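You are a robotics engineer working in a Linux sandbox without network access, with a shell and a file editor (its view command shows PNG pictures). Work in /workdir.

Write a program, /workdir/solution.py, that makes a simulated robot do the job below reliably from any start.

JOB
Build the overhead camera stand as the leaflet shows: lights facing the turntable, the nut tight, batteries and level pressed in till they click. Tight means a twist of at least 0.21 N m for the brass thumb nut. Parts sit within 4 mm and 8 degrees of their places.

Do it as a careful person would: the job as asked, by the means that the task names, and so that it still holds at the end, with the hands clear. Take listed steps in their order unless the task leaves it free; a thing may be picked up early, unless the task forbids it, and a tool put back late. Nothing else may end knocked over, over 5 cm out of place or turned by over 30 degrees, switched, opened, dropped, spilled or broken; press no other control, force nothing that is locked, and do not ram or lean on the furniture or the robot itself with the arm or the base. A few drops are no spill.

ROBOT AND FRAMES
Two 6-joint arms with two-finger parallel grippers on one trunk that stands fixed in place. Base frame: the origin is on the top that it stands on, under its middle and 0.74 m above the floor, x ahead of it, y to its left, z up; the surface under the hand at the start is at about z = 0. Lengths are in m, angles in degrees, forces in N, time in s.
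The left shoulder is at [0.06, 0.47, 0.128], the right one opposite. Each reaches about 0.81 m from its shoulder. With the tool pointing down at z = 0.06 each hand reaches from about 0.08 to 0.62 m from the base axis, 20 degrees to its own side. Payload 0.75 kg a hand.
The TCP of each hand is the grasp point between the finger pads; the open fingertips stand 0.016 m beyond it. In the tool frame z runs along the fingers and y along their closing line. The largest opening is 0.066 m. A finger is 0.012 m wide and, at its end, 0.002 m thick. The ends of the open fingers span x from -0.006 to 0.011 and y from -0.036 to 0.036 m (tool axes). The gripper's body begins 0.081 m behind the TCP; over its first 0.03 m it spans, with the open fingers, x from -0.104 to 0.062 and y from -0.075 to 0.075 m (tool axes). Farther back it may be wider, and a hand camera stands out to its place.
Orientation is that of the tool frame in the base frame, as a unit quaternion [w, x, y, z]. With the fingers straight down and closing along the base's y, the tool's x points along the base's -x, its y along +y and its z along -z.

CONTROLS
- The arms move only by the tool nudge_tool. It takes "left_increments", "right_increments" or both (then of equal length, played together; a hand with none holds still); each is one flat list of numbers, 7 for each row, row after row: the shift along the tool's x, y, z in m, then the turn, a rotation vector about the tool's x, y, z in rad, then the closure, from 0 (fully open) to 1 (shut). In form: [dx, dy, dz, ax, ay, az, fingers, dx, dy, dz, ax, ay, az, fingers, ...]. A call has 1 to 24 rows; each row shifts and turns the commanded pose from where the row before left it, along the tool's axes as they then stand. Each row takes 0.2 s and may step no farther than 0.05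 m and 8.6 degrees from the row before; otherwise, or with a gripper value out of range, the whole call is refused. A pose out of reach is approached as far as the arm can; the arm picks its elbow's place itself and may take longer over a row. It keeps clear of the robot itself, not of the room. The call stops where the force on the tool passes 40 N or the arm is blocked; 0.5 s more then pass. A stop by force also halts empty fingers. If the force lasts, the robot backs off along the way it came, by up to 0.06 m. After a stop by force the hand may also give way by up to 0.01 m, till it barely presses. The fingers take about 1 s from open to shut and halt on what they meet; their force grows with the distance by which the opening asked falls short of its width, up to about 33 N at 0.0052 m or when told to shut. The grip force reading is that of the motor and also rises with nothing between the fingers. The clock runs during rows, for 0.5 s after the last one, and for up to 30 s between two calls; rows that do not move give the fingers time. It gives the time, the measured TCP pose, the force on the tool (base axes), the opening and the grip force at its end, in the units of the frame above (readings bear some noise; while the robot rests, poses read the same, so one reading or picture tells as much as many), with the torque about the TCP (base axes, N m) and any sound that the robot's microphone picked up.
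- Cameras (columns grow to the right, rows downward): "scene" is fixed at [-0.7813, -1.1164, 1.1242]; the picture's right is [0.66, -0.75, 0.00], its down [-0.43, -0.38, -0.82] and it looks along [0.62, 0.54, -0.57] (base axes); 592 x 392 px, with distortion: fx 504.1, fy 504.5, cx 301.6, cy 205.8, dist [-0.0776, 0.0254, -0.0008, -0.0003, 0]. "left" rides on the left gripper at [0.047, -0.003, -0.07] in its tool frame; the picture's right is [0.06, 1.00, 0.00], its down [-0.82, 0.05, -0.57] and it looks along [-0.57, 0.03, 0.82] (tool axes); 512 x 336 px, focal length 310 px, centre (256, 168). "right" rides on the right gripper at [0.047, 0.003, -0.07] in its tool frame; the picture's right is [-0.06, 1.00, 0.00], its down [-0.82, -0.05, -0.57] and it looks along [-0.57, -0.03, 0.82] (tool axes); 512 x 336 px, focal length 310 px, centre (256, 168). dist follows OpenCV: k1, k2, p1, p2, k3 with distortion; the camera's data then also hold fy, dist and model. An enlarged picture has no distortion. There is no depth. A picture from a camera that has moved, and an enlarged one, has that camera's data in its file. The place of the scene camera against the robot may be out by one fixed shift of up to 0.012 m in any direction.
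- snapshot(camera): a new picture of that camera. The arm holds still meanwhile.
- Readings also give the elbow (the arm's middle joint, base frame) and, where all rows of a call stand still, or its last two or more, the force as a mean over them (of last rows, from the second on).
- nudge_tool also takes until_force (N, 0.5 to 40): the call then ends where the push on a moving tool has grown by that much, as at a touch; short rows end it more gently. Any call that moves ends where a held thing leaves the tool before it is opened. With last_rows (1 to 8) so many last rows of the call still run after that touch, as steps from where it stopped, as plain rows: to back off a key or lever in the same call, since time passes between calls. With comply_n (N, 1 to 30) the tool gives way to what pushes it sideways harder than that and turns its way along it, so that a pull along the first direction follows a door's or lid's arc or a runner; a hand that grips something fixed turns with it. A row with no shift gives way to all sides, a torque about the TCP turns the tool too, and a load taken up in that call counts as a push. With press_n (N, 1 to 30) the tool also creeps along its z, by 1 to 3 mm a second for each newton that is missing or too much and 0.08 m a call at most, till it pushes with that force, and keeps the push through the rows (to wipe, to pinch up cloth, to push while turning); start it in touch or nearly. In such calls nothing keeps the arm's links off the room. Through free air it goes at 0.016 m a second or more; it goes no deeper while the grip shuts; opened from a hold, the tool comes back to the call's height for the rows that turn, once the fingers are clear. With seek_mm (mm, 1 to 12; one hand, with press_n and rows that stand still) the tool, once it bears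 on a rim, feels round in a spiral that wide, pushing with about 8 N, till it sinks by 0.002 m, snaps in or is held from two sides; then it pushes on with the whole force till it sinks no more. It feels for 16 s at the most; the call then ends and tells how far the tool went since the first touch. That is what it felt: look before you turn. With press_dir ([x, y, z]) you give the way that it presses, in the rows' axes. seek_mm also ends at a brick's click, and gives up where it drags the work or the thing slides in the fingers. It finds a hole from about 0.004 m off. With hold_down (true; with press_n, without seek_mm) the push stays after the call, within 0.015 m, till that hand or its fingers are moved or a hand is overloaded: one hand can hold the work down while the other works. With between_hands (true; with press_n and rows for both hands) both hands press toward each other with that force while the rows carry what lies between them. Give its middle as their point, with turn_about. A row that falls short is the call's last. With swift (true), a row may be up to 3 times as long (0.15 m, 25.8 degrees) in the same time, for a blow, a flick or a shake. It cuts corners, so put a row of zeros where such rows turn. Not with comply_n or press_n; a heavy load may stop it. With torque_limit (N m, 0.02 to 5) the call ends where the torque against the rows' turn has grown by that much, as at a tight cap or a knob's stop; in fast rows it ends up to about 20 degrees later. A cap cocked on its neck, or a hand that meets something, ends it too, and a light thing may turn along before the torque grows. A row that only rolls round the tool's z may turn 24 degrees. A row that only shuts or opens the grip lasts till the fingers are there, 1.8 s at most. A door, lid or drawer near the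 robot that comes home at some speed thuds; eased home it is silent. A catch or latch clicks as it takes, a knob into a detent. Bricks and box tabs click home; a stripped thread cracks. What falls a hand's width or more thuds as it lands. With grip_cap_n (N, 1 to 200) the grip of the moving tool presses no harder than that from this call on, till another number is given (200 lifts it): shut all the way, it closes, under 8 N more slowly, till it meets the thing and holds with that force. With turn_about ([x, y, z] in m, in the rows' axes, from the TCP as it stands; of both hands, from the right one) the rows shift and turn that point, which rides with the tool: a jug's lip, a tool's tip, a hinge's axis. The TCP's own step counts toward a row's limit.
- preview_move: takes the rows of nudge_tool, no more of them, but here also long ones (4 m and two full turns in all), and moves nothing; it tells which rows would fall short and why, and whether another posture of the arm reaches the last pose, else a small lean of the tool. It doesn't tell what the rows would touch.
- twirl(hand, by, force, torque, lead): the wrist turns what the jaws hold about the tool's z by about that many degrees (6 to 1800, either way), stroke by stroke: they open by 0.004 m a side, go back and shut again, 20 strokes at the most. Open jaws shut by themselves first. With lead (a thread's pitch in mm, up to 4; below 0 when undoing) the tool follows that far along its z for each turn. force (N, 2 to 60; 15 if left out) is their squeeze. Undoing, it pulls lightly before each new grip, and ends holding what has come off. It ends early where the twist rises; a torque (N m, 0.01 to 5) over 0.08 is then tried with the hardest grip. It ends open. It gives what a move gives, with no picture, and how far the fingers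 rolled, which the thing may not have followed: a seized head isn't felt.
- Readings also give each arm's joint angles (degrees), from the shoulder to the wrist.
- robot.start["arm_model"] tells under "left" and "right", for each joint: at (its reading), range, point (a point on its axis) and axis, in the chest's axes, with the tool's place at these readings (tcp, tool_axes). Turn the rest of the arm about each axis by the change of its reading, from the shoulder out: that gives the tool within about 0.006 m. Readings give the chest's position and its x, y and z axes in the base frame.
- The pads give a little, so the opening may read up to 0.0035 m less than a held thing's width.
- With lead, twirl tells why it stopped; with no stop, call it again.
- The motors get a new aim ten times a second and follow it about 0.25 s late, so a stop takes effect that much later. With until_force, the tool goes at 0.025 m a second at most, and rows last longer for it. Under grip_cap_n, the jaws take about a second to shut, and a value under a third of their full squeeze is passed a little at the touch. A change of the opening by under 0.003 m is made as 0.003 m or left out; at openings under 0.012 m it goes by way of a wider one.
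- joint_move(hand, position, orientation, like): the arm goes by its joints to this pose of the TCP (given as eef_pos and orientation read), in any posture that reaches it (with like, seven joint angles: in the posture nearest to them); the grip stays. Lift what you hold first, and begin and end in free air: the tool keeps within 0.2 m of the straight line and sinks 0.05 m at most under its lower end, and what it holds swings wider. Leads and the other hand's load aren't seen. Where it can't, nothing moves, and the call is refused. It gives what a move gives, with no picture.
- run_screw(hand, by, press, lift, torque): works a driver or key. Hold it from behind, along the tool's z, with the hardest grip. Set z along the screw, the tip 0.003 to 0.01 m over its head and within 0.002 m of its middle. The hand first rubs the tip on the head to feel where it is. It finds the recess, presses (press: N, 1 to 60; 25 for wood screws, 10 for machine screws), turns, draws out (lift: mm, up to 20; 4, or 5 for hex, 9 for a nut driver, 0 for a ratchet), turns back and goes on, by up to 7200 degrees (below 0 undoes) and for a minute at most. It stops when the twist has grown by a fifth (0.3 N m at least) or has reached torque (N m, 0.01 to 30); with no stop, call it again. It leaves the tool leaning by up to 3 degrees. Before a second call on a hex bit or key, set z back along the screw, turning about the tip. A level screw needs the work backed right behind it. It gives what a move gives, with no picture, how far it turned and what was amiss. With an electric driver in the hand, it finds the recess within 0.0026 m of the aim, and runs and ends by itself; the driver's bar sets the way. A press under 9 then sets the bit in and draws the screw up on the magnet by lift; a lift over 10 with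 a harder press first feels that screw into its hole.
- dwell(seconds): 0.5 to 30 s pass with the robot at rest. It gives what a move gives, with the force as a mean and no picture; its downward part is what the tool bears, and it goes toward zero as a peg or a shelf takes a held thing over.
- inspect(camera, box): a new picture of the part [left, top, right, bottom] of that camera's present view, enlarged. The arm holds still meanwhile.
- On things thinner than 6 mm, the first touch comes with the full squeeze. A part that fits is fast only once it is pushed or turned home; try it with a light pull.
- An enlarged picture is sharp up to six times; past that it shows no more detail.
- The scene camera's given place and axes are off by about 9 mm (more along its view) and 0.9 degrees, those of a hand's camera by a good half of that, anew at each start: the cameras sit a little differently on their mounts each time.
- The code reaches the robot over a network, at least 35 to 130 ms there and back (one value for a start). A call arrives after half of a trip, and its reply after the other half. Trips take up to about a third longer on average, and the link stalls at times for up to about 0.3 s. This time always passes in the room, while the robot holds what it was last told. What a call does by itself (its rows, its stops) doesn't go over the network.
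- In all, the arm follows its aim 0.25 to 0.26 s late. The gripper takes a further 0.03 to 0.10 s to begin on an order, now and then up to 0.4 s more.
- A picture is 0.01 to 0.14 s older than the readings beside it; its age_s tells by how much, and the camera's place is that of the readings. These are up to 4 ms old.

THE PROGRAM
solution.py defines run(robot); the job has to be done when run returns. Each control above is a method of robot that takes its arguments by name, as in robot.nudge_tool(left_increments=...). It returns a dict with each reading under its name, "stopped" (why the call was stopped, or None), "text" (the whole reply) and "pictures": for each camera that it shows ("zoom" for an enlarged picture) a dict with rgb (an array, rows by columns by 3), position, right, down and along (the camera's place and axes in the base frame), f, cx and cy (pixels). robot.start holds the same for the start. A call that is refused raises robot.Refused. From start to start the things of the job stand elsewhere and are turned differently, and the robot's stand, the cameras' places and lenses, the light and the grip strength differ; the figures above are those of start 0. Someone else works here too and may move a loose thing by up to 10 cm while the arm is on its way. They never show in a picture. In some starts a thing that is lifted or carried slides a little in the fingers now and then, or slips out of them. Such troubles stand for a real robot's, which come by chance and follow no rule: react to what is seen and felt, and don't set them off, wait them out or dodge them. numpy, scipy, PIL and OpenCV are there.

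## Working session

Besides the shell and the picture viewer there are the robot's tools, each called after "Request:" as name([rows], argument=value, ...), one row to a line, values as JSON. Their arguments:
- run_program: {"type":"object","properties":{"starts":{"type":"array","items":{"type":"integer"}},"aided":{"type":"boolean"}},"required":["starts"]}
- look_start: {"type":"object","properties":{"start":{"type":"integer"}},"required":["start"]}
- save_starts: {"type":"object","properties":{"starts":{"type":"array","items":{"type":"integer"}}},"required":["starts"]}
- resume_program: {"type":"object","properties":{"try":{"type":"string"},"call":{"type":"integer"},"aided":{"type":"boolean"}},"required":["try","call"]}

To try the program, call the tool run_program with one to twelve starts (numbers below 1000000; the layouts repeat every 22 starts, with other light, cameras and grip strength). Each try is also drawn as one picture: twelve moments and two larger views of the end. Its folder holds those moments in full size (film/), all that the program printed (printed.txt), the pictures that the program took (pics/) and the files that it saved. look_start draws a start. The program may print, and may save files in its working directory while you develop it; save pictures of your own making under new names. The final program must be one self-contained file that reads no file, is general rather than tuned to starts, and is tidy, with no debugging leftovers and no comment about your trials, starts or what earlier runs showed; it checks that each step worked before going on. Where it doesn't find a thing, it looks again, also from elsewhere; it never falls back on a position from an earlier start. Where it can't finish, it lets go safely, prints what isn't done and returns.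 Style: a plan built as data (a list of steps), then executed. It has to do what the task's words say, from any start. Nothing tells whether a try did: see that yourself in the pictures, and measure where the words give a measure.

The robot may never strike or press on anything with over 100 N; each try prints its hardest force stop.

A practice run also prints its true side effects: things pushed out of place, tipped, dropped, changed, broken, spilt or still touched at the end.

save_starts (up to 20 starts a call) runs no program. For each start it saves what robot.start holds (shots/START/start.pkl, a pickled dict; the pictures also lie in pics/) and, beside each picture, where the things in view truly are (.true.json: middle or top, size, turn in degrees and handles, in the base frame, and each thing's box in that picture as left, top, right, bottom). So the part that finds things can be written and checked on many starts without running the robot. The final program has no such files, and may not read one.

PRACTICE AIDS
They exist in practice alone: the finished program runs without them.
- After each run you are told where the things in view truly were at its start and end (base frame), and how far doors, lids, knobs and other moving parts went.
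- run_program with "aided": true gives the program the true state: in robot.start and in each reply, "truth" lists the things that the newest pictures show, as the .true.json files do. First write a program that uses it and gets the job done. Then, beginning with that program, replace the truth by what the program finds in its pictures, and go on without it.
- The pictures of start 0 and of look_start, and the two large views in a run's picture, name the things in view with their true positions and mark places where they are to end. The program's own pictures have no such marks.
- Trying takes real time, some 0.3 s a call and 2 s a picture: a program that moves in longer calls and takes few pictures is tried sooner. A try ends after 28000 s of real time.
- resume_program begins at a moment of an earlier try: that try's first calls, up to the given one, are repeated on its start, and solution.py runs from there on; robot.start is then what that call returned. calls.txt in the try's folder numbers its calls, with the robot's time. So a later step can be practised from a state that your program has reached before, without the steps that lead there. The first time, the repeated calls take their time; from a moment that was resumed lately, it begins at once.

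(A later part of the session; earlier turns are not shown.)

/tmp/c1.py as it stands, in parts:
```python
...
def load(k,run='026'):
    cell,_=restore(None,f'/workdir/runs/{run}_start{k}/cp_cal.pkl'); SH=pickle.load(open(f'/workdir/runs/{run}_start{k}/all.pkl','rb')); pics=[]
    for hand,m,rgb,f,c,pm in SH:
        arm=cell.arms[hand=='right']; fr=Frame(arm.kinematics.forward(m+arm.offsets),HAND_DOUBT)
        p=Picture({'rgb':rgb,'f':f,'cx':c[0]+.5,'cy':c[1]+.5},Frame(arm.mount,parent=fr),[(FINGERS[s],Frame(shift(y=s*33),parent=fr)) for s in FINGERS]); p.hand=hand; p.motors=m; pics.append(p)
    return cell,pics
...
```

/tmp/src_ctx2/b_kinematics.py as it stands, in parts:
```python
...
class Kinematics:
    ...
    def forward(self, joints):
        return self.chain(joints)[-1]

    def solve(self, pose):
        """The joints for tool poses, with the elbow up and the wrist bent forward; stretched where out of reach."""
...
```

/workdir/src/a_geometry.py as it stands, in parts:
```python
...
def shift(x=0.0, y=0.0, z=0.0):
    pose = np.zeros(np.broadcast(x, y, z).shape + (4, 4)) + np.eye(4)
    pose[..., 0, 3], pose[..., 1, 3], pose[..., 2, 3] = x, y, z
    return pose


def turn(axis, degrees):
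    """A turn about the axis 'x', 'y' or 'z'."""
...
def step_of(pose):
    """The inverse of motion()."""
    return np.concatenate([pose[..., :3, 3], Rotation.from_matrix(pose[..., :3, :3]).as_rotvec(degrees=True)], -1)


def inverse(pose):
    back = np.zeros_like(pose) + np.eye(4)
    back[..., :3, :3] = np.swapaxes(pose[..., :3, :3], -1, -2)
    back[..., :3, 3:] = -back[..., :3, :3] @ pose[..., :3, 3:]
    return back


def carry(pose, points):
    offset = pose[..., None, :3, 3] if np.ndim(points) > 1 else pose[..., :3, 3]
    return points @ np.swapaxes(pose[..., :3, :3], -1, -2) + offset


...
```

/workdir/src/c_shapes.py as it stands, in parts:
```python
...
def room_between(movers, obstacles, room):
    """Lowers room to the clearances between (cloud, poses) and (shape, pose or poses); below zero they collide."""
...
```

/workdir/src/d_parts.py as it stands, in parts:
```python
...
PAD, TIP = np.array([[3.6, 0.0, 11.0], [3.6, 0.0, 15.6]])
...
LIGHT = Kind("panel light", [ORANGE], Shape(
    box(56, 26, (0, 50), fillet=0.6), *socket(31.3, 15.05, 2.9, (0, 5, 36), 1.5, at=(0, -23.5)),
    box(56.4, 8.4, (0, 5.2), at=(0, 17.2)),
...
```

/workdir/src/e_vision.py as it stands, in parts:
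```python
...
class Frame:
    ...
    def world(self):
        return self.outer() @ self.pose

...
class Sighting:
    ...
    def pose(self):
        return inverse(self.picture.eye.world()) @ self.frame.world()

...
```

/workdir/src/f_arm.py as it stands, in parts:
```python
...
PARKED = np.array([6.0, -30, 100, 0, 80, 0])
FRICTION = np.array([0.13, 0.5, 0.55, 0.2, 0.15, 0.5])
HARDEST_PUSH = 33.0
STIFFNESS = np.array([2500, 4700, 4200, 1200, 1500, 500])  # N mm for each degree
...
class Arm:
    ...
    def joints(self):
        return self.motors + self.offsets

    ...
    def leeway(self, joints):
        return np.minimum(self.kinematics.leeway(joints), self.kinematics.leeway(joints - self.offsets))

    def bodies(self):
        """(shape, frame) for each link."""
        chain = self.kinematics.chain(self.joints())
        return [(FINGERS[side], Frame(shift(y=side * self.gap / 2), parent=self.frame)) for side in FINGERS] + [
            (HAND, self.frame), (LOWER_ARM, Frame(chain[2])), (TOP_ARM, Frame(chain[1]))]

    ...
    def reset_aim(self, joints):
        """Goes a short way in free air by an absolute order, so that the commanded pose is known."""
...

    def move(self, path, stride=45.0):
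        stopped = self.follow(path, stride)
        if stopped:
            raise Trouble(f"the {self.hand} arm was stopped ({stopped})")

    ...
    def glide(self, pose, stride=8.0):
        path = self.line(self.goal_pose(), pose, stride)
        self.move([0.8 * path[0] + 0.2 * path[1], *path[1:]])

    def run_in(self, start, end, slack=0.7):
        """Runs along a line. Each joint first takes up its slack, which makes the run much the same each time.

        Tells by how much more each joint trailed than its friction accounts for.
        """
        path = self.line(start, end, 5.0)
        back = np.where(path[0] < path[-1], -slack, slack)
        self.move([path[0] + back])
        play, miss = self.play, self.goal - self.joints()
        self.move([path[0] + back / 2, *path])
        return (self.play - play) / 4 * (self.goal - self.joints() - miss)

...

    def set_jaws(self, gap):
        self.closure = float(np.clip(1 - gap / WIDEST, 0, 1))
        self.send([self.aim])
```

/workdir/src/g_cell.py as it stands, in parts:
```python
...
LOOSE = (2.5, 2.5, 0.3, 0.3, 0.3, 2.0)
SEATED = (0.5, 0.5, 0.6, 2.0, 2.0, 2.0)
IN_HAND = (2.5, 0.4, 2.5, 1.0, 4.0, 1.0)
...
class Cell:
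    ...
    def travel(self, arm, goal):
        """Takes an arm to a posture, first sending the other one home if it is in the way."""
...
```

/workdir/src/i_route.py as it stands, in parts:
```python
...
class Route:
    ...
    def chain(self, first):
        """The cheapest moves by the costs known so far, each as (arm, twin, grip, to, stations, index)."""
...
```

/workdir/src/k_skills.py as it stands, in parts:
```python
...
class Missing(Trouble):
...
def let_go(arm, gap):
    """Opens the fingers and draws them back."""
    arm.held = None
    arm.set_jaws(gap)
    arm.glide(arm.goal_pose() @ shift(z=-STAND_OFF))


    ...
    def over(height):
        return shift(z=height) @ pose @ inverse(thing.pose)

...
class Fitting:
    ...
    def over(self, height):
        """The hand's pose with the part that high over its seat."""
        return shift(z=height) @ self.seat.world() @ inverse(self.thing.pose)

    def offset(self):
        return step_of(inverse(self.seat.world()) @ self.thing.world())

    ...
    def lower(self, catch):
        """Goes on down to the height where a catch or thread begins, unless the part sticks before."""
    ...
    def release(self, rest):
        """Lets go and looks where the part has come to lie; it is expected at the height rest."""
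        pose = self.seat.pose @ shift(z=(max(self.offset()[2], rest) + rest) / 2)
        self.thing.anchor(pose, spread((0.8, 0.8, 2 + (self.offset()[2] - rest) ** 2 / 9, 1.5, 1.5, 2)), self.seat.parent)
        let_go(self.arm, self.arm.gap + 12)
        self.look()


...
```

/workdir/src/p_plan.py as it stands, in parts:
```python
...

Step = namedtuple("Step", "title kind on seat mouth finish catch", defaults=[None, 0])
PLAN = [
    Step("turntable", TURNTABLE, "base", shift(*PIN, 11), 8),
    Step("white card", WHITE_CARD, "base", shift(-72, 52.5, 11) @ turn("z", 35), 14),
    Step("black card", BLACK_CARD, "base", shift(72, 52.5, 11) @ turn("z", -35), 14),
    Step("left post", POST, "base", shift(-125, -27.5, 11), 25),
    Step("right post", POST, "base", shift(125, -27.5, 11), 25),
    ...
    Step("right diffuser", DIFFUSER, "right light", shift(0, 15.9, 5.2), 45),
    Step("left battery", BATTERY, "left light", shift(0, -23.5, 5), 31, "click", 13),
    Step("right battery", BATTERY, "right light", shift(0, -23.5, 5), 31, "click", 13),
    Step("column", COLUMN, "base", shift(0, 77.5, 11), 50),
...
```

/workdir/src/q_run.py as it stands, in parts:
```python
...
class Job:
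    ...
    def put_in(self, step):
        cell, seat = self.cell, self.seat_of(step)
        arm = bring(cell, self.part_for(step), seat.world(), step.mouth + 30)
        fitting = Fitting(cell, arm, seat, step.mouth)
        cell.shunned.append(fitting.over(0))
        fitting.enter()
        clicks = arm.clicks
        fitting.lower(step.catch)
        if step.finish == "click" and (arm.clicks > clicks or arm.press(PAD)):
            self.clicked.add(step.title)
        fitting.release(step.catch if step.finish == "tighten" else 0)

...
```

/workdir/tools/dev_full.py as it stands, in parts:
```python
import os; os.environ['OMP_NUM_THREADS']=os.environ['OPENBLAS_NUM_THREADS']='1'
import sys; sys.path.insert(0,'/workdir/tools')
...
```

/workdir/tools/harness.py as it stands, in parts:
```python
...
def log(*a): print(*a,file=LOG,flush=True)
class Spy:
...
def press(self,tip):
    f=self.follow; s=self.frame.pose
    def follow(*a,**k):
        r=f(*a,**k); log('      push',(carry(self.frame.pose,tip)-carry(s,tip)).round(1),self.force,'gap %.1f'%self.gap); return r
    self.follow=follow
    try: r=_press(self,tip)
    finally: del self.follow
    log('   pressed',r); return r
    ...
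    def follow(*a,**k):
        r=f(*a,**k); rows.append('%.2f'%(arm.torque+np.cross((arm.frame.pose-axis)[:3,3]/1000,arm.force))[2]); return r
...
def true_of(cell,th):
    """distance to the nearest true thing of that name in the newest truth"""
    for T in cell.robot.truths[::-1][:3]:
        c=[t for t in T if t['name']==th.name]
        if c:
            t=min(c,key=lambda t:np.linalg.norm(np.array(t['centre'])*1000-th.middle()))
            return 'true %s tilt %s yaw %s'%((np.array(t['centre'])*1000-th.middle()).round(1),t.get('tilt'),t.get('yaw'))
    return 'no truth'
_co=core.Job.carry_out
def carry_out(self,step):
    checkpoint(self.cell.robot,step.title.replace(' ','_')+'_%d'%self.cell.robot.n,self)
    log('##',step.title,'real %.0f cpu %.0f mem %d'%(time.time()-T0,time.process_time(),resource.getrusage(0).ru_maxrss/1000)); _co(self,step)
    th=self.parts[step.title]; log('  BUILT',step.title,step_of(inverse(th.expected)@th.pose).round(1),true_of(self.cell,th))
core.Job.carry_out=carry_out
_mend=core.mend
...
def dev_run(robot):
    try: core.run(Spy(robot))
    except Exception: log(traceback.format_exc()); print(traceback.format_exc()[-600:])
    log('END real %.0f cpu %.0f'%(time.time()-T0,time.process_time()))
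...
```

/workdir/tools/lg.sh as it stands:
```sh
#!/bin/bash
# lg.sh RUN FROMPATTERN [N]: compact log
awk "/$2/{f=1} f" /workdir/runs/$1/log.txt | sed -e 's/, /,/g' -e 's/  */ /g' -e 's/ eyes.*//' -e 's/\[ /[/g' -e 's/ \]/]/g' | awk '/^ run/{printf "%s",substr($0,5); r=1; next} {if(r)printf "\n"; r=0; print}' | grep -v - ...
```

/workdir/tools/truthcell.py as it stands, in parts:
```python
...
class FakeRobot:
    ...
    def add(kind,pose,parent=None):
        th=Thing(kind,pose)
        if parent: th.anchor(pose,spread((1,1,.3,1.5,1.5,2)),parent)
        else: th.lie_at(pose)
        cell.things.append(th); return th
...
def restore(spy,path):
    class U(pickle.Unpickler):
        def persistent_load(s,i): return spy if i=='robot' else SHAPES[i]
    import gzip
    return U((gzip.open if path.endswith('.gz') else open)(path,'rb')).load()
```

View /workdir/runs/027_start1/film.png

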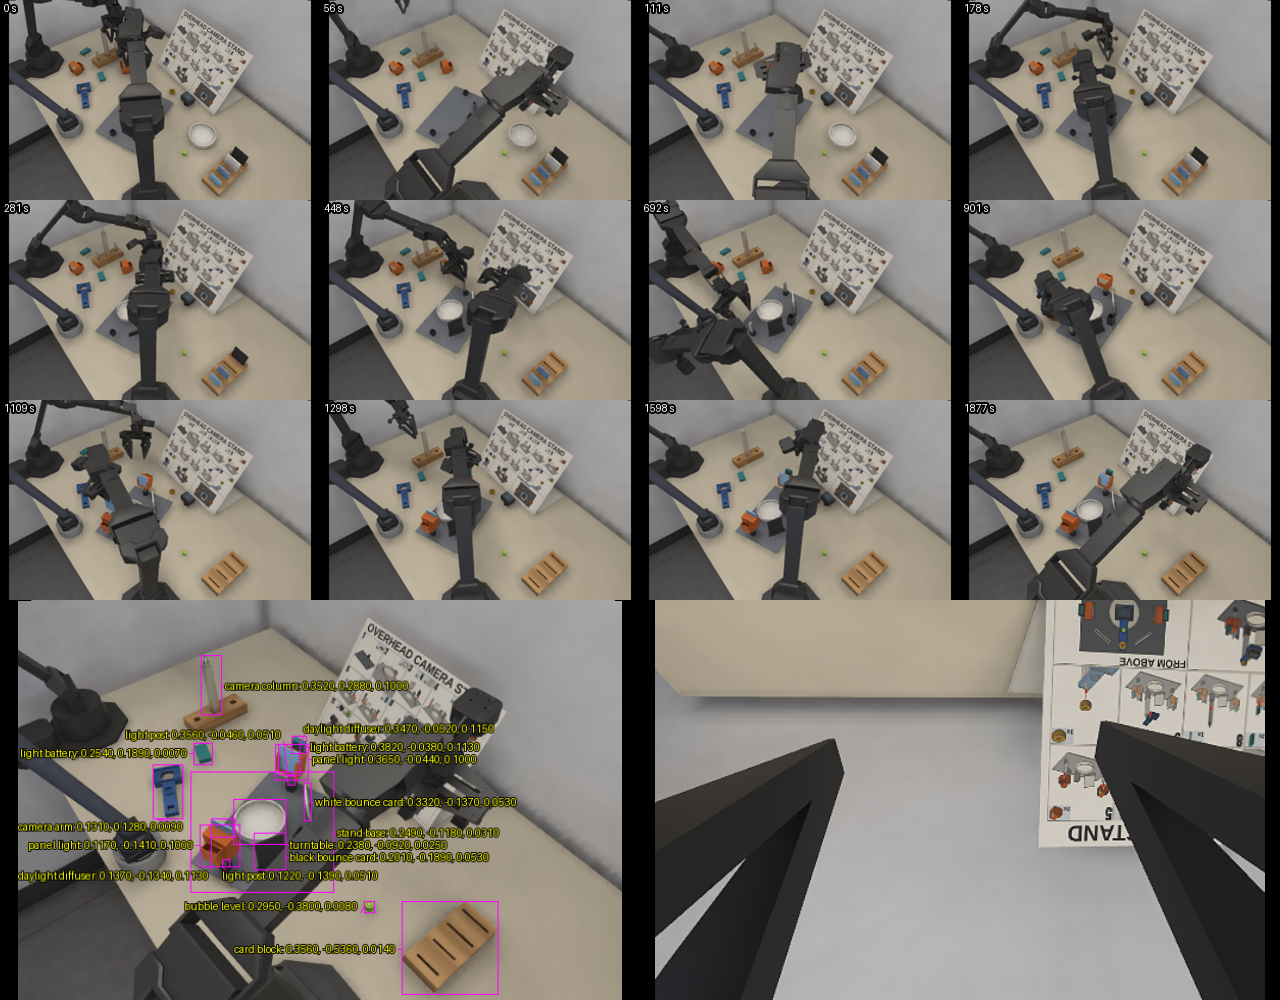

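```bash
cd /workdir && ls runs | tr '\n' ' ' | cut -c1-1500; ls runs/017*/ | head -30; grep -h -E "push|SEATED|heard|true|batt" runs/017*/log.txt | cut -c1-200 | head -50; cat shots/0/pics/000_scene.true.json | python3 -c "import json,sys; d=json.load(sys.stdin); print([k for k in d]); print([t for t in d['things'] if 'batt' in t['name'] or 'light' in t['name']])"
```

```text
002_start1 003_start11 004_start4 005_start4 006_start11 007_start11 008_start0 008_start16 008_start3 009_start11 010_start11 010_start4 011_start11 011_start4 012_start0 012_start11 012_start4 013_start0 013_start3 014_start1 014_start2 014_start3 015_start11 015_start3 016_start3 017_start3 018_start10 018_start3 019_start3 020_start3 021_start3 022_start3 023_start3 024_start3 025_start10 025_start3 025_start6 026_start0 026_start1 026_start2 026_start3 026_start4 026_start5 026_start6 026_start7 026_start8 026_start9 027_start0 027_start1 027_start3 027_start5 
calls.txt
film
film.png
log.txt
pics
printed.txt
solution.py
('push', 10, None) [ 0.93 -0.29 14.48 -0.33 -0.3  -0.03] [-1.8, -0.1, 16.7] [0.07, -0.19, 0.03] t: 583.2
('push', 20, None) [ 0.84  2.62 12.77  0.07 -0.16 -0.19] [-2.0, -1.3, 21.3] [0.18, -0.27, 0.05] t: 584.8
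('push', 26, None) [-0.21  5.89  8.78  0.62  0.34 -0.16] [-3.7, -0.7, 23.5] [0.24, -0.22, 0.05] t: 586.5
   ! 268 nudge_tool None right joints allow a turn about the tool's z of: [280.0, -60.0]|heard: snap
('push', 32, None) [-2.22  8.88  1.85  1.33  1.04 -0.19] [-3.4, 2.5, 22.7] [0.23, -0.16, 0.09] t: 588.1|heard: snap
('push', 36, None) [-2.61 10.91  0.59  1.68  1.1  -0.2 ] [-3.6, 0.9, 24.7] [0.26, -0.1, 0.04] t: 589.8
('push', 40, None) [-3.07 12.75 -0.6   1.86  1.44 -0.03] [-4.8, 0.0, 27.2] [0.34, -0.09, 0.06] t: 591.4
('push', 44, None) [-3.04 13.8  -1.72  2.09  1.41 -0.03] [-5.9, 1.5, 30.4] [0.28, -0.02, 0.0] t: 593.1
('push', 48, None) [-3.32 14.21 -3.36  2.11  1.5  -0.16] [-5.2, 1.1, 31.7] [0.35, 0.0, 0.12] t: 594.7
['time_s', 'things']
[{'name': 'light post', 'centre': [0.2, 0.373, 0.046], 'size': [0.012, 0.012, 0.08], 'yaw': -93.0, 'tilt': 0, 'foot_top_z': [0.006, 0.086], 'box': [193, 166, 198, 180]}, {'name': 'panel light', 'centre': [0.41, 0.428, 0.025], 'size': [0.056, 0.055, 0.05], 'yaw': -120.0, 'tilt': 0, 'foot_top_z': [0.0, 0.05], 'box': [219, 147, 234, 165]}, {'name': 'daylight diffuser', 'centre': [0.278, -0.425, 0.038], 'size': [0.048, 0.004, 0.064], 'yaw': -66.0, 'tilt': 0, 'foot_top_z': [0.006, 0.07], 'box': [357, 245, 373, 259]}, {'name': 'light post', 'centre': [0.309, 0.367, 0.046], 'size': [0.012, 0.012, 0.08], 'yaw': -93.0, 'tilt': 0, 'foot_top_z': [0.006, 0.086], 'box': [215, 156, 220, 170]}, {'name': 'panel light', 'centre': [0.316, 0.243, 0.025], 'size': [0.056, 0.055, 0.05], 'yaw': -170.0, 'tilt': 0, 'foot_top_z': [0.0, 0.05], 'box': [229, 170, 248, 188]}, {'name': 'daylight diffuser', 'centre': [0.318, -0.407, 0.038], 'size': [0.048, 0.004, 0.064], 'yaw': -66.0, 'tilt': 0, 'foot_top_z': [0.006, 0.07], 'box': [361, 237, 376, 250]}, {'name':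 'light battery', 'centre': [0.041, 0.144, 0.007], 'size': [0.03, 0.014, 0.056], 'yaw': 117.0, 'tilt': 90, 'foot_top_z': [0.0, 0.014], 'box': [195, 216, 208, 229]}]
```

```bash
cd /workdir && for r in "0 left" "3 left" "3 right" "5 left"; do set -- $r; echo == $r; tools/lg.sh 027_start$1 "## $2 battery" 200 150 | grep -E "^ (look|wiggle|lower|push|pressed|!)" | awk '/pressed/{print; getline; print; exit} {print}' | cut -c1-90 | tail -14; done
```

```text
== 0 left
 look call 599 off [4. -0.1 40.3 0.7 -1. -0.3] F [0.8,0.5,0.2] gap 28.8
 look call 611 off [0. -0.6 36.5 -0.7 -0.2 -0.5] F [-0.8,0.7,0.9] gap 28.8
 look call 625 off [0.1 0. 23.3 -2.1 0.4 -0.9] F [-0.4,0.8,3.4] gap 28.8
 wiggle call 628 off [-2. 4.8 16.8 1.2 -0. -0.3] F [1.5,-0.8,4.2] gap 28.8
 lower call 628 off [-2. 4.8 16.8 1.2 -0. -0.3] F [1.5,-0.8,4.2] gap 28.8
 push [1.2 -0.2 -1.7] [-5. 7.8 6.6] gap 28.8
 push [1.5 -0.3 -4.5] [-3.3 6.2 9.3] gap 28.8
 ! 631 nudge_tool None left joints allow a turn about the tool's z of: [230.0,-110.0]|hear
 push [1.2 0.1 -7.6] [-4.1 3.4 9.7] gap 28.8
 push [1.2 0. -7.8] [-3. 5.4 13.] gap 28.8
 push [0.9 0.2 -7.] [0.7 2.2 3.] gap 28.8
 pressed True
 look call 639 off [-0.1 0.8 6.3 1.2 0.6 -2.2] F [2.7,-3.2,-1.8] gap 40.8
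== 3 left
 push [-0.5 0.3 -0.1] [-0.3 -0.3 6.5] gap 28.9
 push [-0.8 0. -0.3] [-1.8 -2.6 11.1] gap 28.9
 push [-1.2 0.2 -0.5] [-1.2 -0.5 13.5] gap 28.9
 push [-1.6 -0. -1.3] [-2.4 0.8 15.8] gap 28.9
 push [-3.3 -0.4 -2.] [-2.4 1. 20.2] gap 28.9
 push [-3.8 -0.9 -2.5] [-4.2 1.2 21.9] gap 28.9
 push [-3.5 -1.5 -4.4] [-4.1 0.9 23.6] gap 28.9
 push [-4.1 -1.8 -4.9] [-4.7 -1.7 24.6] gap 28.9
 ! 673 nudge_tool None right joints allow a turn about the tool's z of: [280.0,-60.0]|hear
 push [-5.4 -2.7 -12.2] [-4.5 3.3 22.] gap 28.9
 push [-6.4 -2.4 -12.9] [-5.7 -1.9 23.9] gap 28.9
 push [-4.7 0.6 -12.] [-2.8 -0.1 7.1] gap 28.9
 pressed True
 look call 681 off [-0.1 -0.6 1.4 3.3 0.1 -0.4] F [-0.3,-0.5,-1.7] gap 41.0
== 3 right
 push [0.4 -1.8 -0.9] [-0.5 -3.2 8.9] gap 28.9
 push [0.5 -1.8 -1.4] [1.9 0.2 12.1] gap 28.9
 push [0.8 -1.4 -1.6] [-0.3 -2.5 15.1] gap 28.9
 push [1.2 -0.9 -2.] [2.3 -1.8 19.3] gap 28.9
 push [1.1 -1.2 -2.1] [2.5 -0.6 23.8] gap 28.9
 push [1.2 -0.2 -2.9] [7. 5.3 28.3] gap 28.9
 push [0.8 -0.4 -3.3] [4.3 0.4 28.4] gap 28.9
 push [0.2 -1.1 -5.1] [8.1 4.9 32.] gap 28.9
 push [-1. -1.4 -9.] [5.4 1.4 30.4] gap 28.9
 push [-2.1 -2.4 -15.4] [5.3 2.4 31.4] gap 29.3
 push [-4. -2.7 -19.1] [2.6 -0.6 34.3] gap 28.9
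 push [-2. -0.8 -18.6] [3.8 5.2 3.3] gap 28.9
 pressed False
 look call 800 off [-0.3 -0. 12.8 -1.3 -0.2 0.5] F [-0.1,-0.8,-1.6] gap 41.0
== 5 left
 look call 634 off [-0.1 -0.6 35.2 1. 0.6 -0.6] F [0.0,0.2,0.9] gap 28.8
 look call 650 off [0.4 -0.2 25.5 -0.4 0.7 0.3] F [-0.8,0.5,1.3] gap 28.8
 lower call 652 off [1.3 -0.7 15.6 0.5 -0.2 0.1] F [1.7,2.2,4.1] gap 28.8
 push [-1.1 -1.6 -1.] [0.9 1.1 5.4] gap 28.8
 push [-1. -1.3 -1.2] [2.3 4.6 7.6] gap 28.8
 push [-1.2 -1.3 -1.5] [1. 1.7 9.2] gap 28.8
 push [-0.6 -2.5 -2.3] [0.9 0.8 12.5] gap 28.8
 push [-0.5 -3.3 -5.] [1.6 -0.7 12.9] gap 28.8
 ! 658 nudge_tool None right joints allow a turn about the tool's z of: [30.0,-310.0]|hear
 push [-0.8 -3.4 -10.6] [1.1 0.6 11.9] gap 28.8
 push [-1. -3.6 -11.7] [0.7 -1. 15.1] gap 28.8
 push [0.2 -2.9 -11.1] [2.5 1.4 5.9] gap 28.8
 pressed True
 look call 666 off [0.5 -0.4 6.8 -0.3 -0.7 -0.4] F [0.3,2.3,-1.4] gap 40.8
```

```bash
cd /workdir && tools/lg.sh 027_start5 "## left light" 22 250; grep -h -E "^stock|^END" runs/027_start*/log.txt | sed -e 's/  */ /g' | cut -c1-700; grep -n "   !" runs/027_start[03]/log.txt | grep -v "heard: snap" | cut -c1-330
```

```text
## left light real 853 cpu 93 mem 229
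 take panel light right to seat tilt 0 pad [0. -1. 28.] call 355
 see 30 0.7s light 0.77/1215 d[0.1,-0.4,0.1,-0.1,0.1,0.2]
 [-1.1 -0.3 -1.2] [1.1 0.2 -1.7] [0.2 0.6 -0.6]
 see 31 0.5s light 0.75/1082 d[0.1,-0.3,0.0,0.0,0.0,-0.1]
 ! 367 nudge_tool stopped in row 12 (right hand): the force on the tool passed its limit at 43 N (the readings are from after the stop); the commanded pose is now the measured one right joints allow a turn about the tool's z of: [60.0,-290.0]|stops s
 TROUBLE the right arm was stopped (stopped in row 12 (right hand): the force on the tool passed its limit at 43 N (the readings are from after the stop); the commanded pose is now the measured one) < work carry_out put_in bring take close_in run_in 
== checkpoint mend_367 call 367 t 650.9
== checkpoint left_light_369 call 369 t 654.3
## left light real 875 cpu 95 mem 229
 take panel light right to seat tilt 0 pad [0. -1. 28.] call 369
 see 32 0.8s light 0.32/1215 d[-7.3,-0.9,-0.0,-0.0,0.0,-0.4]
 see 33 0.5s light 0.33/1190 d[1.0,-0.2,0.0,0.0,0.1,-0.6]
 TROUBLE the panel light is not where it was < work carry_out put_in bring take confirm
== checkpoint mend_371 call 371 t 655.4
 see 34 1.3s light 0.28/2412 d[1.1,-0.4,-0.1,-0.2,-0.4,-0.2]
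 see 35 1.3s light 0.28/2412 d[-0.1,0.1,0.0,-0.0,0.0,0.1]
 find panel light [154. -45. 25.] call 375
 locate 1 panel light [130. -75. 12.] True
 FOUND [129. -76. 25.] up [0. -0. 1.] true [-0.5 -0.3 -0.] tilt 0 yaw -129.0
== checkpoint left_light_386 call 386 t 681.8
## left light real 915 cpu 105 mem 229
stock base [ 9.4 2.5 -3.1] leaflet uth rack uth diffuser [11.1 1.9 -0.7] diffuser [11.2 2.2 -0.5] card [11.4 3.6 0.2] card [10.4 3.4 0.6] block [ 5.9 2.2 -0. ] post [5. 2.3 0.1] column [6.7 2.2 0.5] post [ 6. 2.2 -0.1] turntable [11.8 0.7 0. ] arm [ 7.2 2.9 -0.2] light [6. 2. 0.] light [4.8 2.8 0.1] battery [4.4 2.3 0.1] battery [ 6.7 -0.7 -0. ] camera [9.6 3.3 0.3] nut [ 8.6 3.8 -0.1] level [ 9.9 3.6 -0. ]
END real 2525 cpu 279
stock base [-0.4 -0.6 -1.3] leaflet uth rack uth diffuser [-0.8 -1.9 -0.4] diffuser [-0.7 -1.9 -0.3] card [ 0. -2. 0.2] card [-0.1 -1.1 0.2] block uth post [-0.5 0.8 -0.1] column [-0.7 0.9 0.5] post [-0.4 1.3 0.1] turntable [ 0.1 -0.3 -0.1] arm [-1.1 0.6 0. ] light [-0.7 0.9 0.1] light [-2.4 0.7 0.1] battery [-1.8 0.4 0.1] battery [ -30.9 -229.1 0. ] camera [-1.1 -1. 0.4] nut [-0.4 -1.3 0.1] level [-0. 0.2 0. ]
END real 2752 cpu 318
stock base [-9.9 -4.4 1.6] leaflet uth rack uth diffuser [-12.6 -2.2 -0.2] diffuser [-12.3 -2.9 -0.1] card [-12.9 -2.5 0.6] card [-13.3 -3.8 0.9] block uth post [-7.3 -3.9 0.1] column [-7.3 -3.8 0.7] post [-8.8 -4.3 0.1] turntable [-12. -2.4 0.3] arm [-9.1 -4.7 0.6] light [-7.8 -5.9 0.2] light [-8.4 -7.2 0.4] battery [-7.6 -2.1 0.1] battery [-8.7 -5.4 0.1] camera [-13.3 -2.7 -0. ] nut [-11.4 -3.7 0. ] level [-11.4 -3.4 0. ]
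END real 3064 cpu 307
stock base [-0.6 3.3 0.5] leaflet uth rack uth diffuser [3.9 1.4 0.1] diffuser [3.9 2.1 0.1] card [3.9 2.5 0.5] card [3.6 3.2 0.6] block uth post [-5.9 5.3 0. ] column [-5.3 5.2 0.5] post [-5.5 4.3 0. ] turntable [ 3.5 2.1 -0. ] arm [-1.5 -0.8 0. ] light [0.6 1.6 0.4] light [-4.3 4.8 0.1] battery [-0.4 0.7 0.3] battery [-1.4 1.1 0.2] camera [2.7 0.4 0.1] nut [3.1 4.4 0. ] level [ 2.6 4.6 -0. ]
END real 2518 cpu 258
runs/027_start0/log.txt:581:   ! 923 nudge_tool stopped in row 3 (left hand): the force on the tool passed its limit at 40 N (the readings are from after the stop); the commanded pose is now the measured one left joints allow a turn about the tool's z of: [70.0, -270.0]|stops so far: 1, the hardest at 40 N|stopped in row 3 (left
runs/027_start3/log.txt:118:   ! 251 nudge_tool None right hand out of reach, approached as far as the arm can: row 10 (row 10: the arm would meet the robot's body; short by 0.011 m and 5.0 degrees)|right joints allow a turn about the tool's z of: [130.0, 0.0]
runs/027_start3/log.txt:693:   ! 1069 nudge_tool stopped in row 3 (right hand): the force on the tool passed its limit at 40 N (the readings are from after the stop); the commanded pose is now the measured one right joints allow a turn about the tool's z of: [170.0, -170.0]|stops so far: 1, the hardest at 40 N|stopped in row 3 (
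```

```bash
cd /workdir && tools/lg.sh 027_start3 "## right battery" 400 150 | grep -E "^ (take|took|look|wiggle|lower|push|pressed|!|TROUBLE)" | cut -c1-110 | head -64 | awk '/push/{printf "%s;", substr($0,6); next} {print}'; grep -n "^251\|^250\|^ *251\|^ *250" runs/027_start3/calls.txt | cut -c1-300
cat > /tmp/c1.py <<'E'
import sys; sys.path.insert(0,'/workdir/tools')
from truthcell import *
job,_=restore(None,'/workdir/runs/027_start3/cp_mend_251.pkl'); cell=job.cell
for a in cell.arms:
    print(a.hand,a.joints(),a.frame.pose[:3,3],a.frame.pose[:3,2],a.held and a.held.name)
a=cell.arms[1]; j=a.joints()[None]; chain=a.kinematics.chain(j)
names=['hand%d'%i for i in range(5)]+['low0','low1','low2','top0','top2']
clouds=[(c,chain[-1]) for c in HAND_CLOUDS]+[(c,chain[2]) for c in LOWER_ARM_CLOUDS]+[(c,chain[1]) for c in TOP_ARM_CLOUDS]
obs={'mast':(MAST,np.eye(4)),'foot':cell.feet[a],'top':(TOP_ARM,chain[1]),**{'peer%d'%i:(s,f.world()) for i,(s,f) in enumerate(a.peer.bodies())}}
for n,o in obs.items(): print(n,{k:int(room_between([c],[o],np.full(1,200.))[0]) for k,c in zip(names,clouds) if room_between([c],[o],np.full(1,200.))[0]<90})
E
python3 /tmp/c1.py
```

```text
 take light battery left to table tilt 45 pad [0. 2. 45.] call 681
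 took gap 28.9
 take light battery right to seat tilt 15 pad [0. 1. 45.] call 708
 took gap 28.9
 take light battery right to seat tilt 15 pad [-0. -1. 45.] call 729
 took gap 28.9
 look call 751 off [-1.4 -1.2 41.8 -0.2 0.4 -0.9] F [4.8,6.1,0.7] gap 28.9
 look call 763 off [0.2 -0.3 36.5 -0. -0.8 -0.] F [4.8,8.2,0.3] gap 28.9
 look call 775 off [0.2 0.1 25.2 0.3 -0.2 0.1] F [5.1,8.1,2.1] gap 28.9
 wiggle call 777 off [-0.3 -1.9 21.7 -0.7 -0.1 0.1] F [-4.4,-4.8,0.1] gap 28.9
 wiggle call 779 off [-0.5 -3.7 21.1 -1. -0.3 0.2] F [-3.4,-4.6,2.6] gap 28.9
 lower call 779 off [-0.5 -3.7 21.1 -1. -0.3 0.2] F [-3.4,-4.6,2.6] gap 28.9
 [-0.8 -1.5 -0.] [0.2 -0.1 2.1] gap 28.9; [-0.5 -1.3 0.1] [1.6 2.6 5.1] gap 28.9; [-0.2 -1.7 -0.1] [0.9 0.8 6.1] gap 28.9; [0.4 -1.8 -0.9] [-0.5 -3.2 8.9] gap 28.9; [0.5 -1.8 -1.4] [1.9 0.2 12.1] gap 28.9; [0.8 -1.4 -1.6] [-0.3 -2.5 15.1] gap 28.9; [1.2 -0.9 -2.] [2.3 -1.8 19.3] gap 28.9; [1.1 -1.2 -2.1] [2.5 -0.6 23.8] gap 28.9; [1.2 -0.2 -2.9] [7. 5.3 28.3] gap 28.9; [0.8 -0.4 -3.3] [4.3 0.4 28.4] gap 28.9; [0.2 -1.1 -5.1] [8.1 4.9 32.] gap 28.9; [-1. -1.4 -9.] [5.4 1.4 30.4] gap 28.9; [-2.1 -2.4 -15.4] [5.3 2.4 31.4] gap 29.3; [-4. -2.7 -19.1] [2.6 -0.6 34.3] gap 28.9; [-2. -0.8 -18.6] [3.8 5.2 3.3] gap 28.9; pressed False
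 look call 800 off [-0.3 -0. 12.8 -1.3 -0.2 0.5] F [-0.1,-0.8,-1.6] gap 41.0
 [0.9 -0.3 -0.7] [-2.5 -4.5 5.9] gap 0.0; [1.1 -0.2 -1.] [2.5 1. 10.7] gap 0.0; [0.7 -0.7 -4.7] [0.1 0.5 12.9] gap 0.0; [0.6 -0.8 -5.3] [1.6 1. 16.1] gap 0.0; [0. -1. -5.9] [1.9 2. 18.] gap 0.0; ! 814 nudge_tool None right joints allow a turn about the tool's z of: [310.0,-40.0]|heard: snap
 [-1.5 -2. -14.5] [0.6 -0.6 17.4] gap 0.0; [-8.8 -2.4 -24.] [1.3 2.5 21.1] gap 0.0; [-3. 2.9 -21.3] [-0.8 1.9 9.6] gap 0.0; pressed True
 TROUBLE the right battery isn't down in its seat < work carry_out
 [-1.2 -1.2 -0.4] [5.6 4.5 9.1] gap 0.0; [-1.5 -1.7 -0.5] [3.9 2.2 9.8] gap 0.0; [-0.6 -3.3 -0.8] [0.7 -0.8 12.4] gap 0.0; [0.1 -3.1 -1.1] [5.3 2.5 16.3] gap 0.0; [-0.1 -3. -1.3] [3.1 0.9 18.9] gap 0.0; [-0. -3. -1.5] [2.9 -0.1 21.4] gap 0.0; [-0. -3.2 -1.6] [4.2 1.8 25.2] gap 0.0; [0.4 -3.3 -1.8] [5.8 1.5 27.9] gap 0.0; [1.2 -4.1 -1.9] [3.2 -1.2 29.9] gap 0.0; [1.7 -4.9 -2.3] [4.4 -0.2 33.5] gap 0.0; [-1.2 -1.7 0.2] [-1.2 -2.4 -0.1] gap 0.0; pressed False
 TROUBLE the right battery isn't down in its seat < work carry_out
 [0.3 0.3 -0.5] [2. 0.8 6.6] gap 0.0; [-0. -0.6 -0.9] [0.2 -1.1 9.7] gap 0.0; [0.8 -1.2 -1.4] [3.9 1.5 14.] gap 0.0; [1.5 -2. -1.8] [2.5 0.9 18.] gap 0.0; [1.7 -2. -2.] [3.6 1.1 20.1] gap 0.0; [1.5 -1. -2.2] [6.2 2.3 25.1] gap 0.0; [1.2 -0.7 -2.3] [3.1 -1.2 26.3] gap 0.0; [1. -0.6 -2.3] [5.8 0.4 31.6] gap 0.0; [0.8 -0.9 -2.3] [7.6 1.9 36.1] gap 0.0; [1.8 1.1 -1.] [0.9 -0.1 2.4] gap 0.0; pressed False
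250:250 490.1 s inspect
251:251 496.7 s nudge_tool
left [  82.94   29.25   76.29   -8.62   44.54 -164.5 ] [ 154.34 -110.54  108.5 ] [ 0.18 -0.48 -0.86] light post
right [ 89.79  -5.85 139.74 -24.76  86.58   7.18] [ 143.99 -342.19   85.76] [ 0.42 -0.59 -0.69] None
mast {}
foot {'hand0': 76, 'hand3': 75}
top {'hand3': 86, 'low0': -11, 'low1': 81, 'low2': -34, 'top0': -12, 'top2': -12}
peer0 {'hand2': 53}
peer1 {'hand2': 32, 'hand4': 85, 'low1': 79}
peer2 {'hand1': 59, 'hand2': 64, 'hand4': 49, 'low1': 45}
peer3 {}
peer4 {}
```

```bash
cd /workdir && cat > tools/sub.py <<'E'
def sub(path, *pairs):
    path='/workdir/'+path; s=open(path).read()
    for a,b in pairs:
        assert s.count(a)==1,(path,a,s.count(a))
        s=s.replace(a,b)
    open(path,'w').write(s)
E
python3 - <<'E'
import sys; sys.path.insert(0,'/workdir/tools')
from sub import sub
sub('src/d_parts.py',('(0, 5, 36), 1.5','(0, 12, 36), 1.5'))
sub('src/p_plan.py',
('''Step = namedtuple("Step", "title kind on seat mouth finish catch", defaults=[None, 0])''',
 '''# A part goes to its seat on an earlier part. It meets the seat's mouth, and then a catch or thread, that much higher.
# A light sits loosely on its post, and tips back when a battery is pushed into it.
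Step = namedtuple("Step", "title kind on seat mouth finish catch tips", defaults=[None, 0, None])
TIPS_BACK = shift(z=-16) @ turn("x", 5) @ shift(z=16)'''),
('''"left light", shift(0, -23.5, 5), 31, "click", 13)''','''"left light", shift(0, -23.5, 12), 24, "click", 8, TIPS_BACK)'''),
('''"right light", shift(0, -23.5, 5), 31, "click", 13)''','''"right light", shift(0, -23.5, 12), 24, "click", 8, TIPS_BACK)'''))
sub('src/f_arm.py',
('''    def move(self, path, stride=45.0):
        stopped = self.follow(path, stride)''','''    def move(self, path, stride=45.0, **options):
        stopped = self.follow(path, stride, **options)'''),
('''self.move([path[0] + back / 2, *path])''','''self.move([path[0] + back / 2, *path], until_force=TOUCH)'''),
('HARDEST_PUSH = 33.0','TOUCH, HARDEST_PUSH = 22.0, 33.0'),
('''    def set_jaws(self, gap):''','''    def relax(self):
        """Orders the joints to where they are, so that the hand doesn't spring aside when it lets go."""
        self.goal, self.play, self.strain = self.joints(), np.zeros(6), np.zeros(6)
        self.move([self.goal])

    def set_jaws(self, gap):'''))
sub('src/k_skills.py',
('''    arm.held = None
    arm.set_jaws(gap)''','''    arm.held = None
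    arm.relax()
    arm.set_jaws(gap)'''),
('''2 + (self.offset()[2] - rest) ** 2 / 9, 1.5, 1.5, 2)), self.seat.parent)''','''4 + (self.offset()[2] - rest) ** 2 / 9, 3, 3, 2)), self.seat.parent)'''))
sub('src/g_cell.py',('SEATED = (0.5, 0.5, 0.6, 2.0, 2.0, 2.0)','SEATED = (0.7, 0.7, 0.6, 2.5, 2.5, 2.0)'))
sub('src/q_run.py',
('''        clicks = arm.clicks
        fitting.lower(step.catch)
        if step.finish == "click" and (arm.clicks > clicks or arm.press(PAD)):
            self.clicked.add(step.title)
''','''        clicks, on = arm.clicks, seat.parent
        if step.tips is not None:
            on.pose = on.expected @ step.tips
        fitting.lower(step.catch)
        if step.finish == "click" and (arm.clicks > clicks or arm.press(PAD)):
            self.clicked.add(step.title)
        if step.tips is not None:
            on.pose = on.expected
            arm.glide(shift(z=(arm.frame.pose - fitting.over(0))[2, 3] + 2) @ fitting.over(0), 3)
'''))
sub('tools/harness.py',
("""true_of(self.cell,th))
core.Job.carry_out""","""true_of(self.cell,th)); log('  TRUE',true_state(self))
core.Job.carry_out"""),
("""_co=core.Job.carry_out""","""def true_state(job):
    '''true offsets of built parts from their nominal places on the true base'''
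    Ts=job.cell.robot.truths[::-1]; b=next((t for T in Ts for t in T if t['name']=='stand base'),None)
    if not b: return ''
    B=shift(b['centre'][0]*1000,b['centre'][1]*1000,0)@turn('z',b['yaw']); nom={'base':B}; out=[]
    for st in PLAN:
        nom[st.title]=nom[st.on]@st.seat
        if st.title not in job.parts: continue
        c=carry(nom[st.title],st.kind.shape.middle)
        t=next((t for T in Ts[:6] for t in T if t['name']==st.kind.name and np.linalg.norm(np.array(t['centre'])*1000-c)<40),None)
        if t: out.append('%s %s/%d'%(''.join(w[:1] if i==0 and ' ' in st.title else w[:4] for i,w in enumerate(st.title.split())),','.join('%.0f'%v for v in (np.array(t['centre'])*1000-c)@B[:3,:3]),t['tilt']))
    return ' '.join(out)
_co=core.Job.carry_out"""))
E
cat > solution.py <<'E'
import os; os.environ['OMP_NUM_THREADS']=os.environ['OPENBLAS_NUM_THREADS']='1'
import sys; sys.path.insert(0,'/workdir/tools')
from harness import *
K=int(os.getcwd().split('start')[-1])
def probe(robot):
    cell=Cell(Spy(robot)); L,R=cell.arms; rng=np.random.default_rng(1); out=[]
    for arm in cell.arms:
        arm.move([arm.motors+[0,-14,0,0,0,0]]); arm.reset_aim(PARKED)
    def targets(arm,centre,spread_,n):
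        H=shift(*(centre+spread_*rng.uniform(-1,1,(n*30,3))).T)@turn('z',rng.uniform(0,360,n*30))@turn('y',180-rng.uniform(0,80,n*30))@turn('z',rng.uniform(0,360,n*30))
        J=arm.kinematics.solve(H); return J[arm.leeway(J)>8][:n]
    def ask(j):
        line=np.linspace(R.kinematics.solve(R.aim),j,25)[1:]; line=np.linspace(line[7],line[-1],24)
        aims=np.concatenate([[R.aim],R.kinematics.forward(line)]); st=step_of(inverse(aims[:-1])@aims[1:])*np.repeat([.001,DEG],3)
        try: r=robot.preview_move(right_increments=np.c_[st,np.zeros(24)].ravel().tolist())
        except robot.Refused as e: log('refused',e); return
        out.append((L.motors,line,r['text']))
        if len(out)<4: log(r['text'])
    for j in targets(R,np.array([60,-470,80]),np.array([220,220,80]),120): ask(j)
    for j in targets(R,np.array([20,-30,150]),np.array([130,130,150]),80): ask(j)
    for j in targets(L,np.array([250,0,300]),np.array([60,60,20]),6):
        cell.fixtures.append((UNEXPLORED.shape,shift(z=-40))); 
        try: cell.travel(L,j)
        except Trouble as e: log(e); continue
        for k in targets(R,L.frame.pose[:3,3]-80*L.frame.pose[:3,2],np.array([150,150,150]),50): ask(k)
    pickle.dump((out,robot.start),open('probe.pkl','wb'))
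def run(robot):
    if K==11: return probe(robot)
    keep=(1,2,3,5,7,9) if K in (0,2,8) else (11,12,13,14,15)
    core.PLAN=[PLAN[i] for i in keep]
    dev_run(robot)
E
```

```text
(no output)
```

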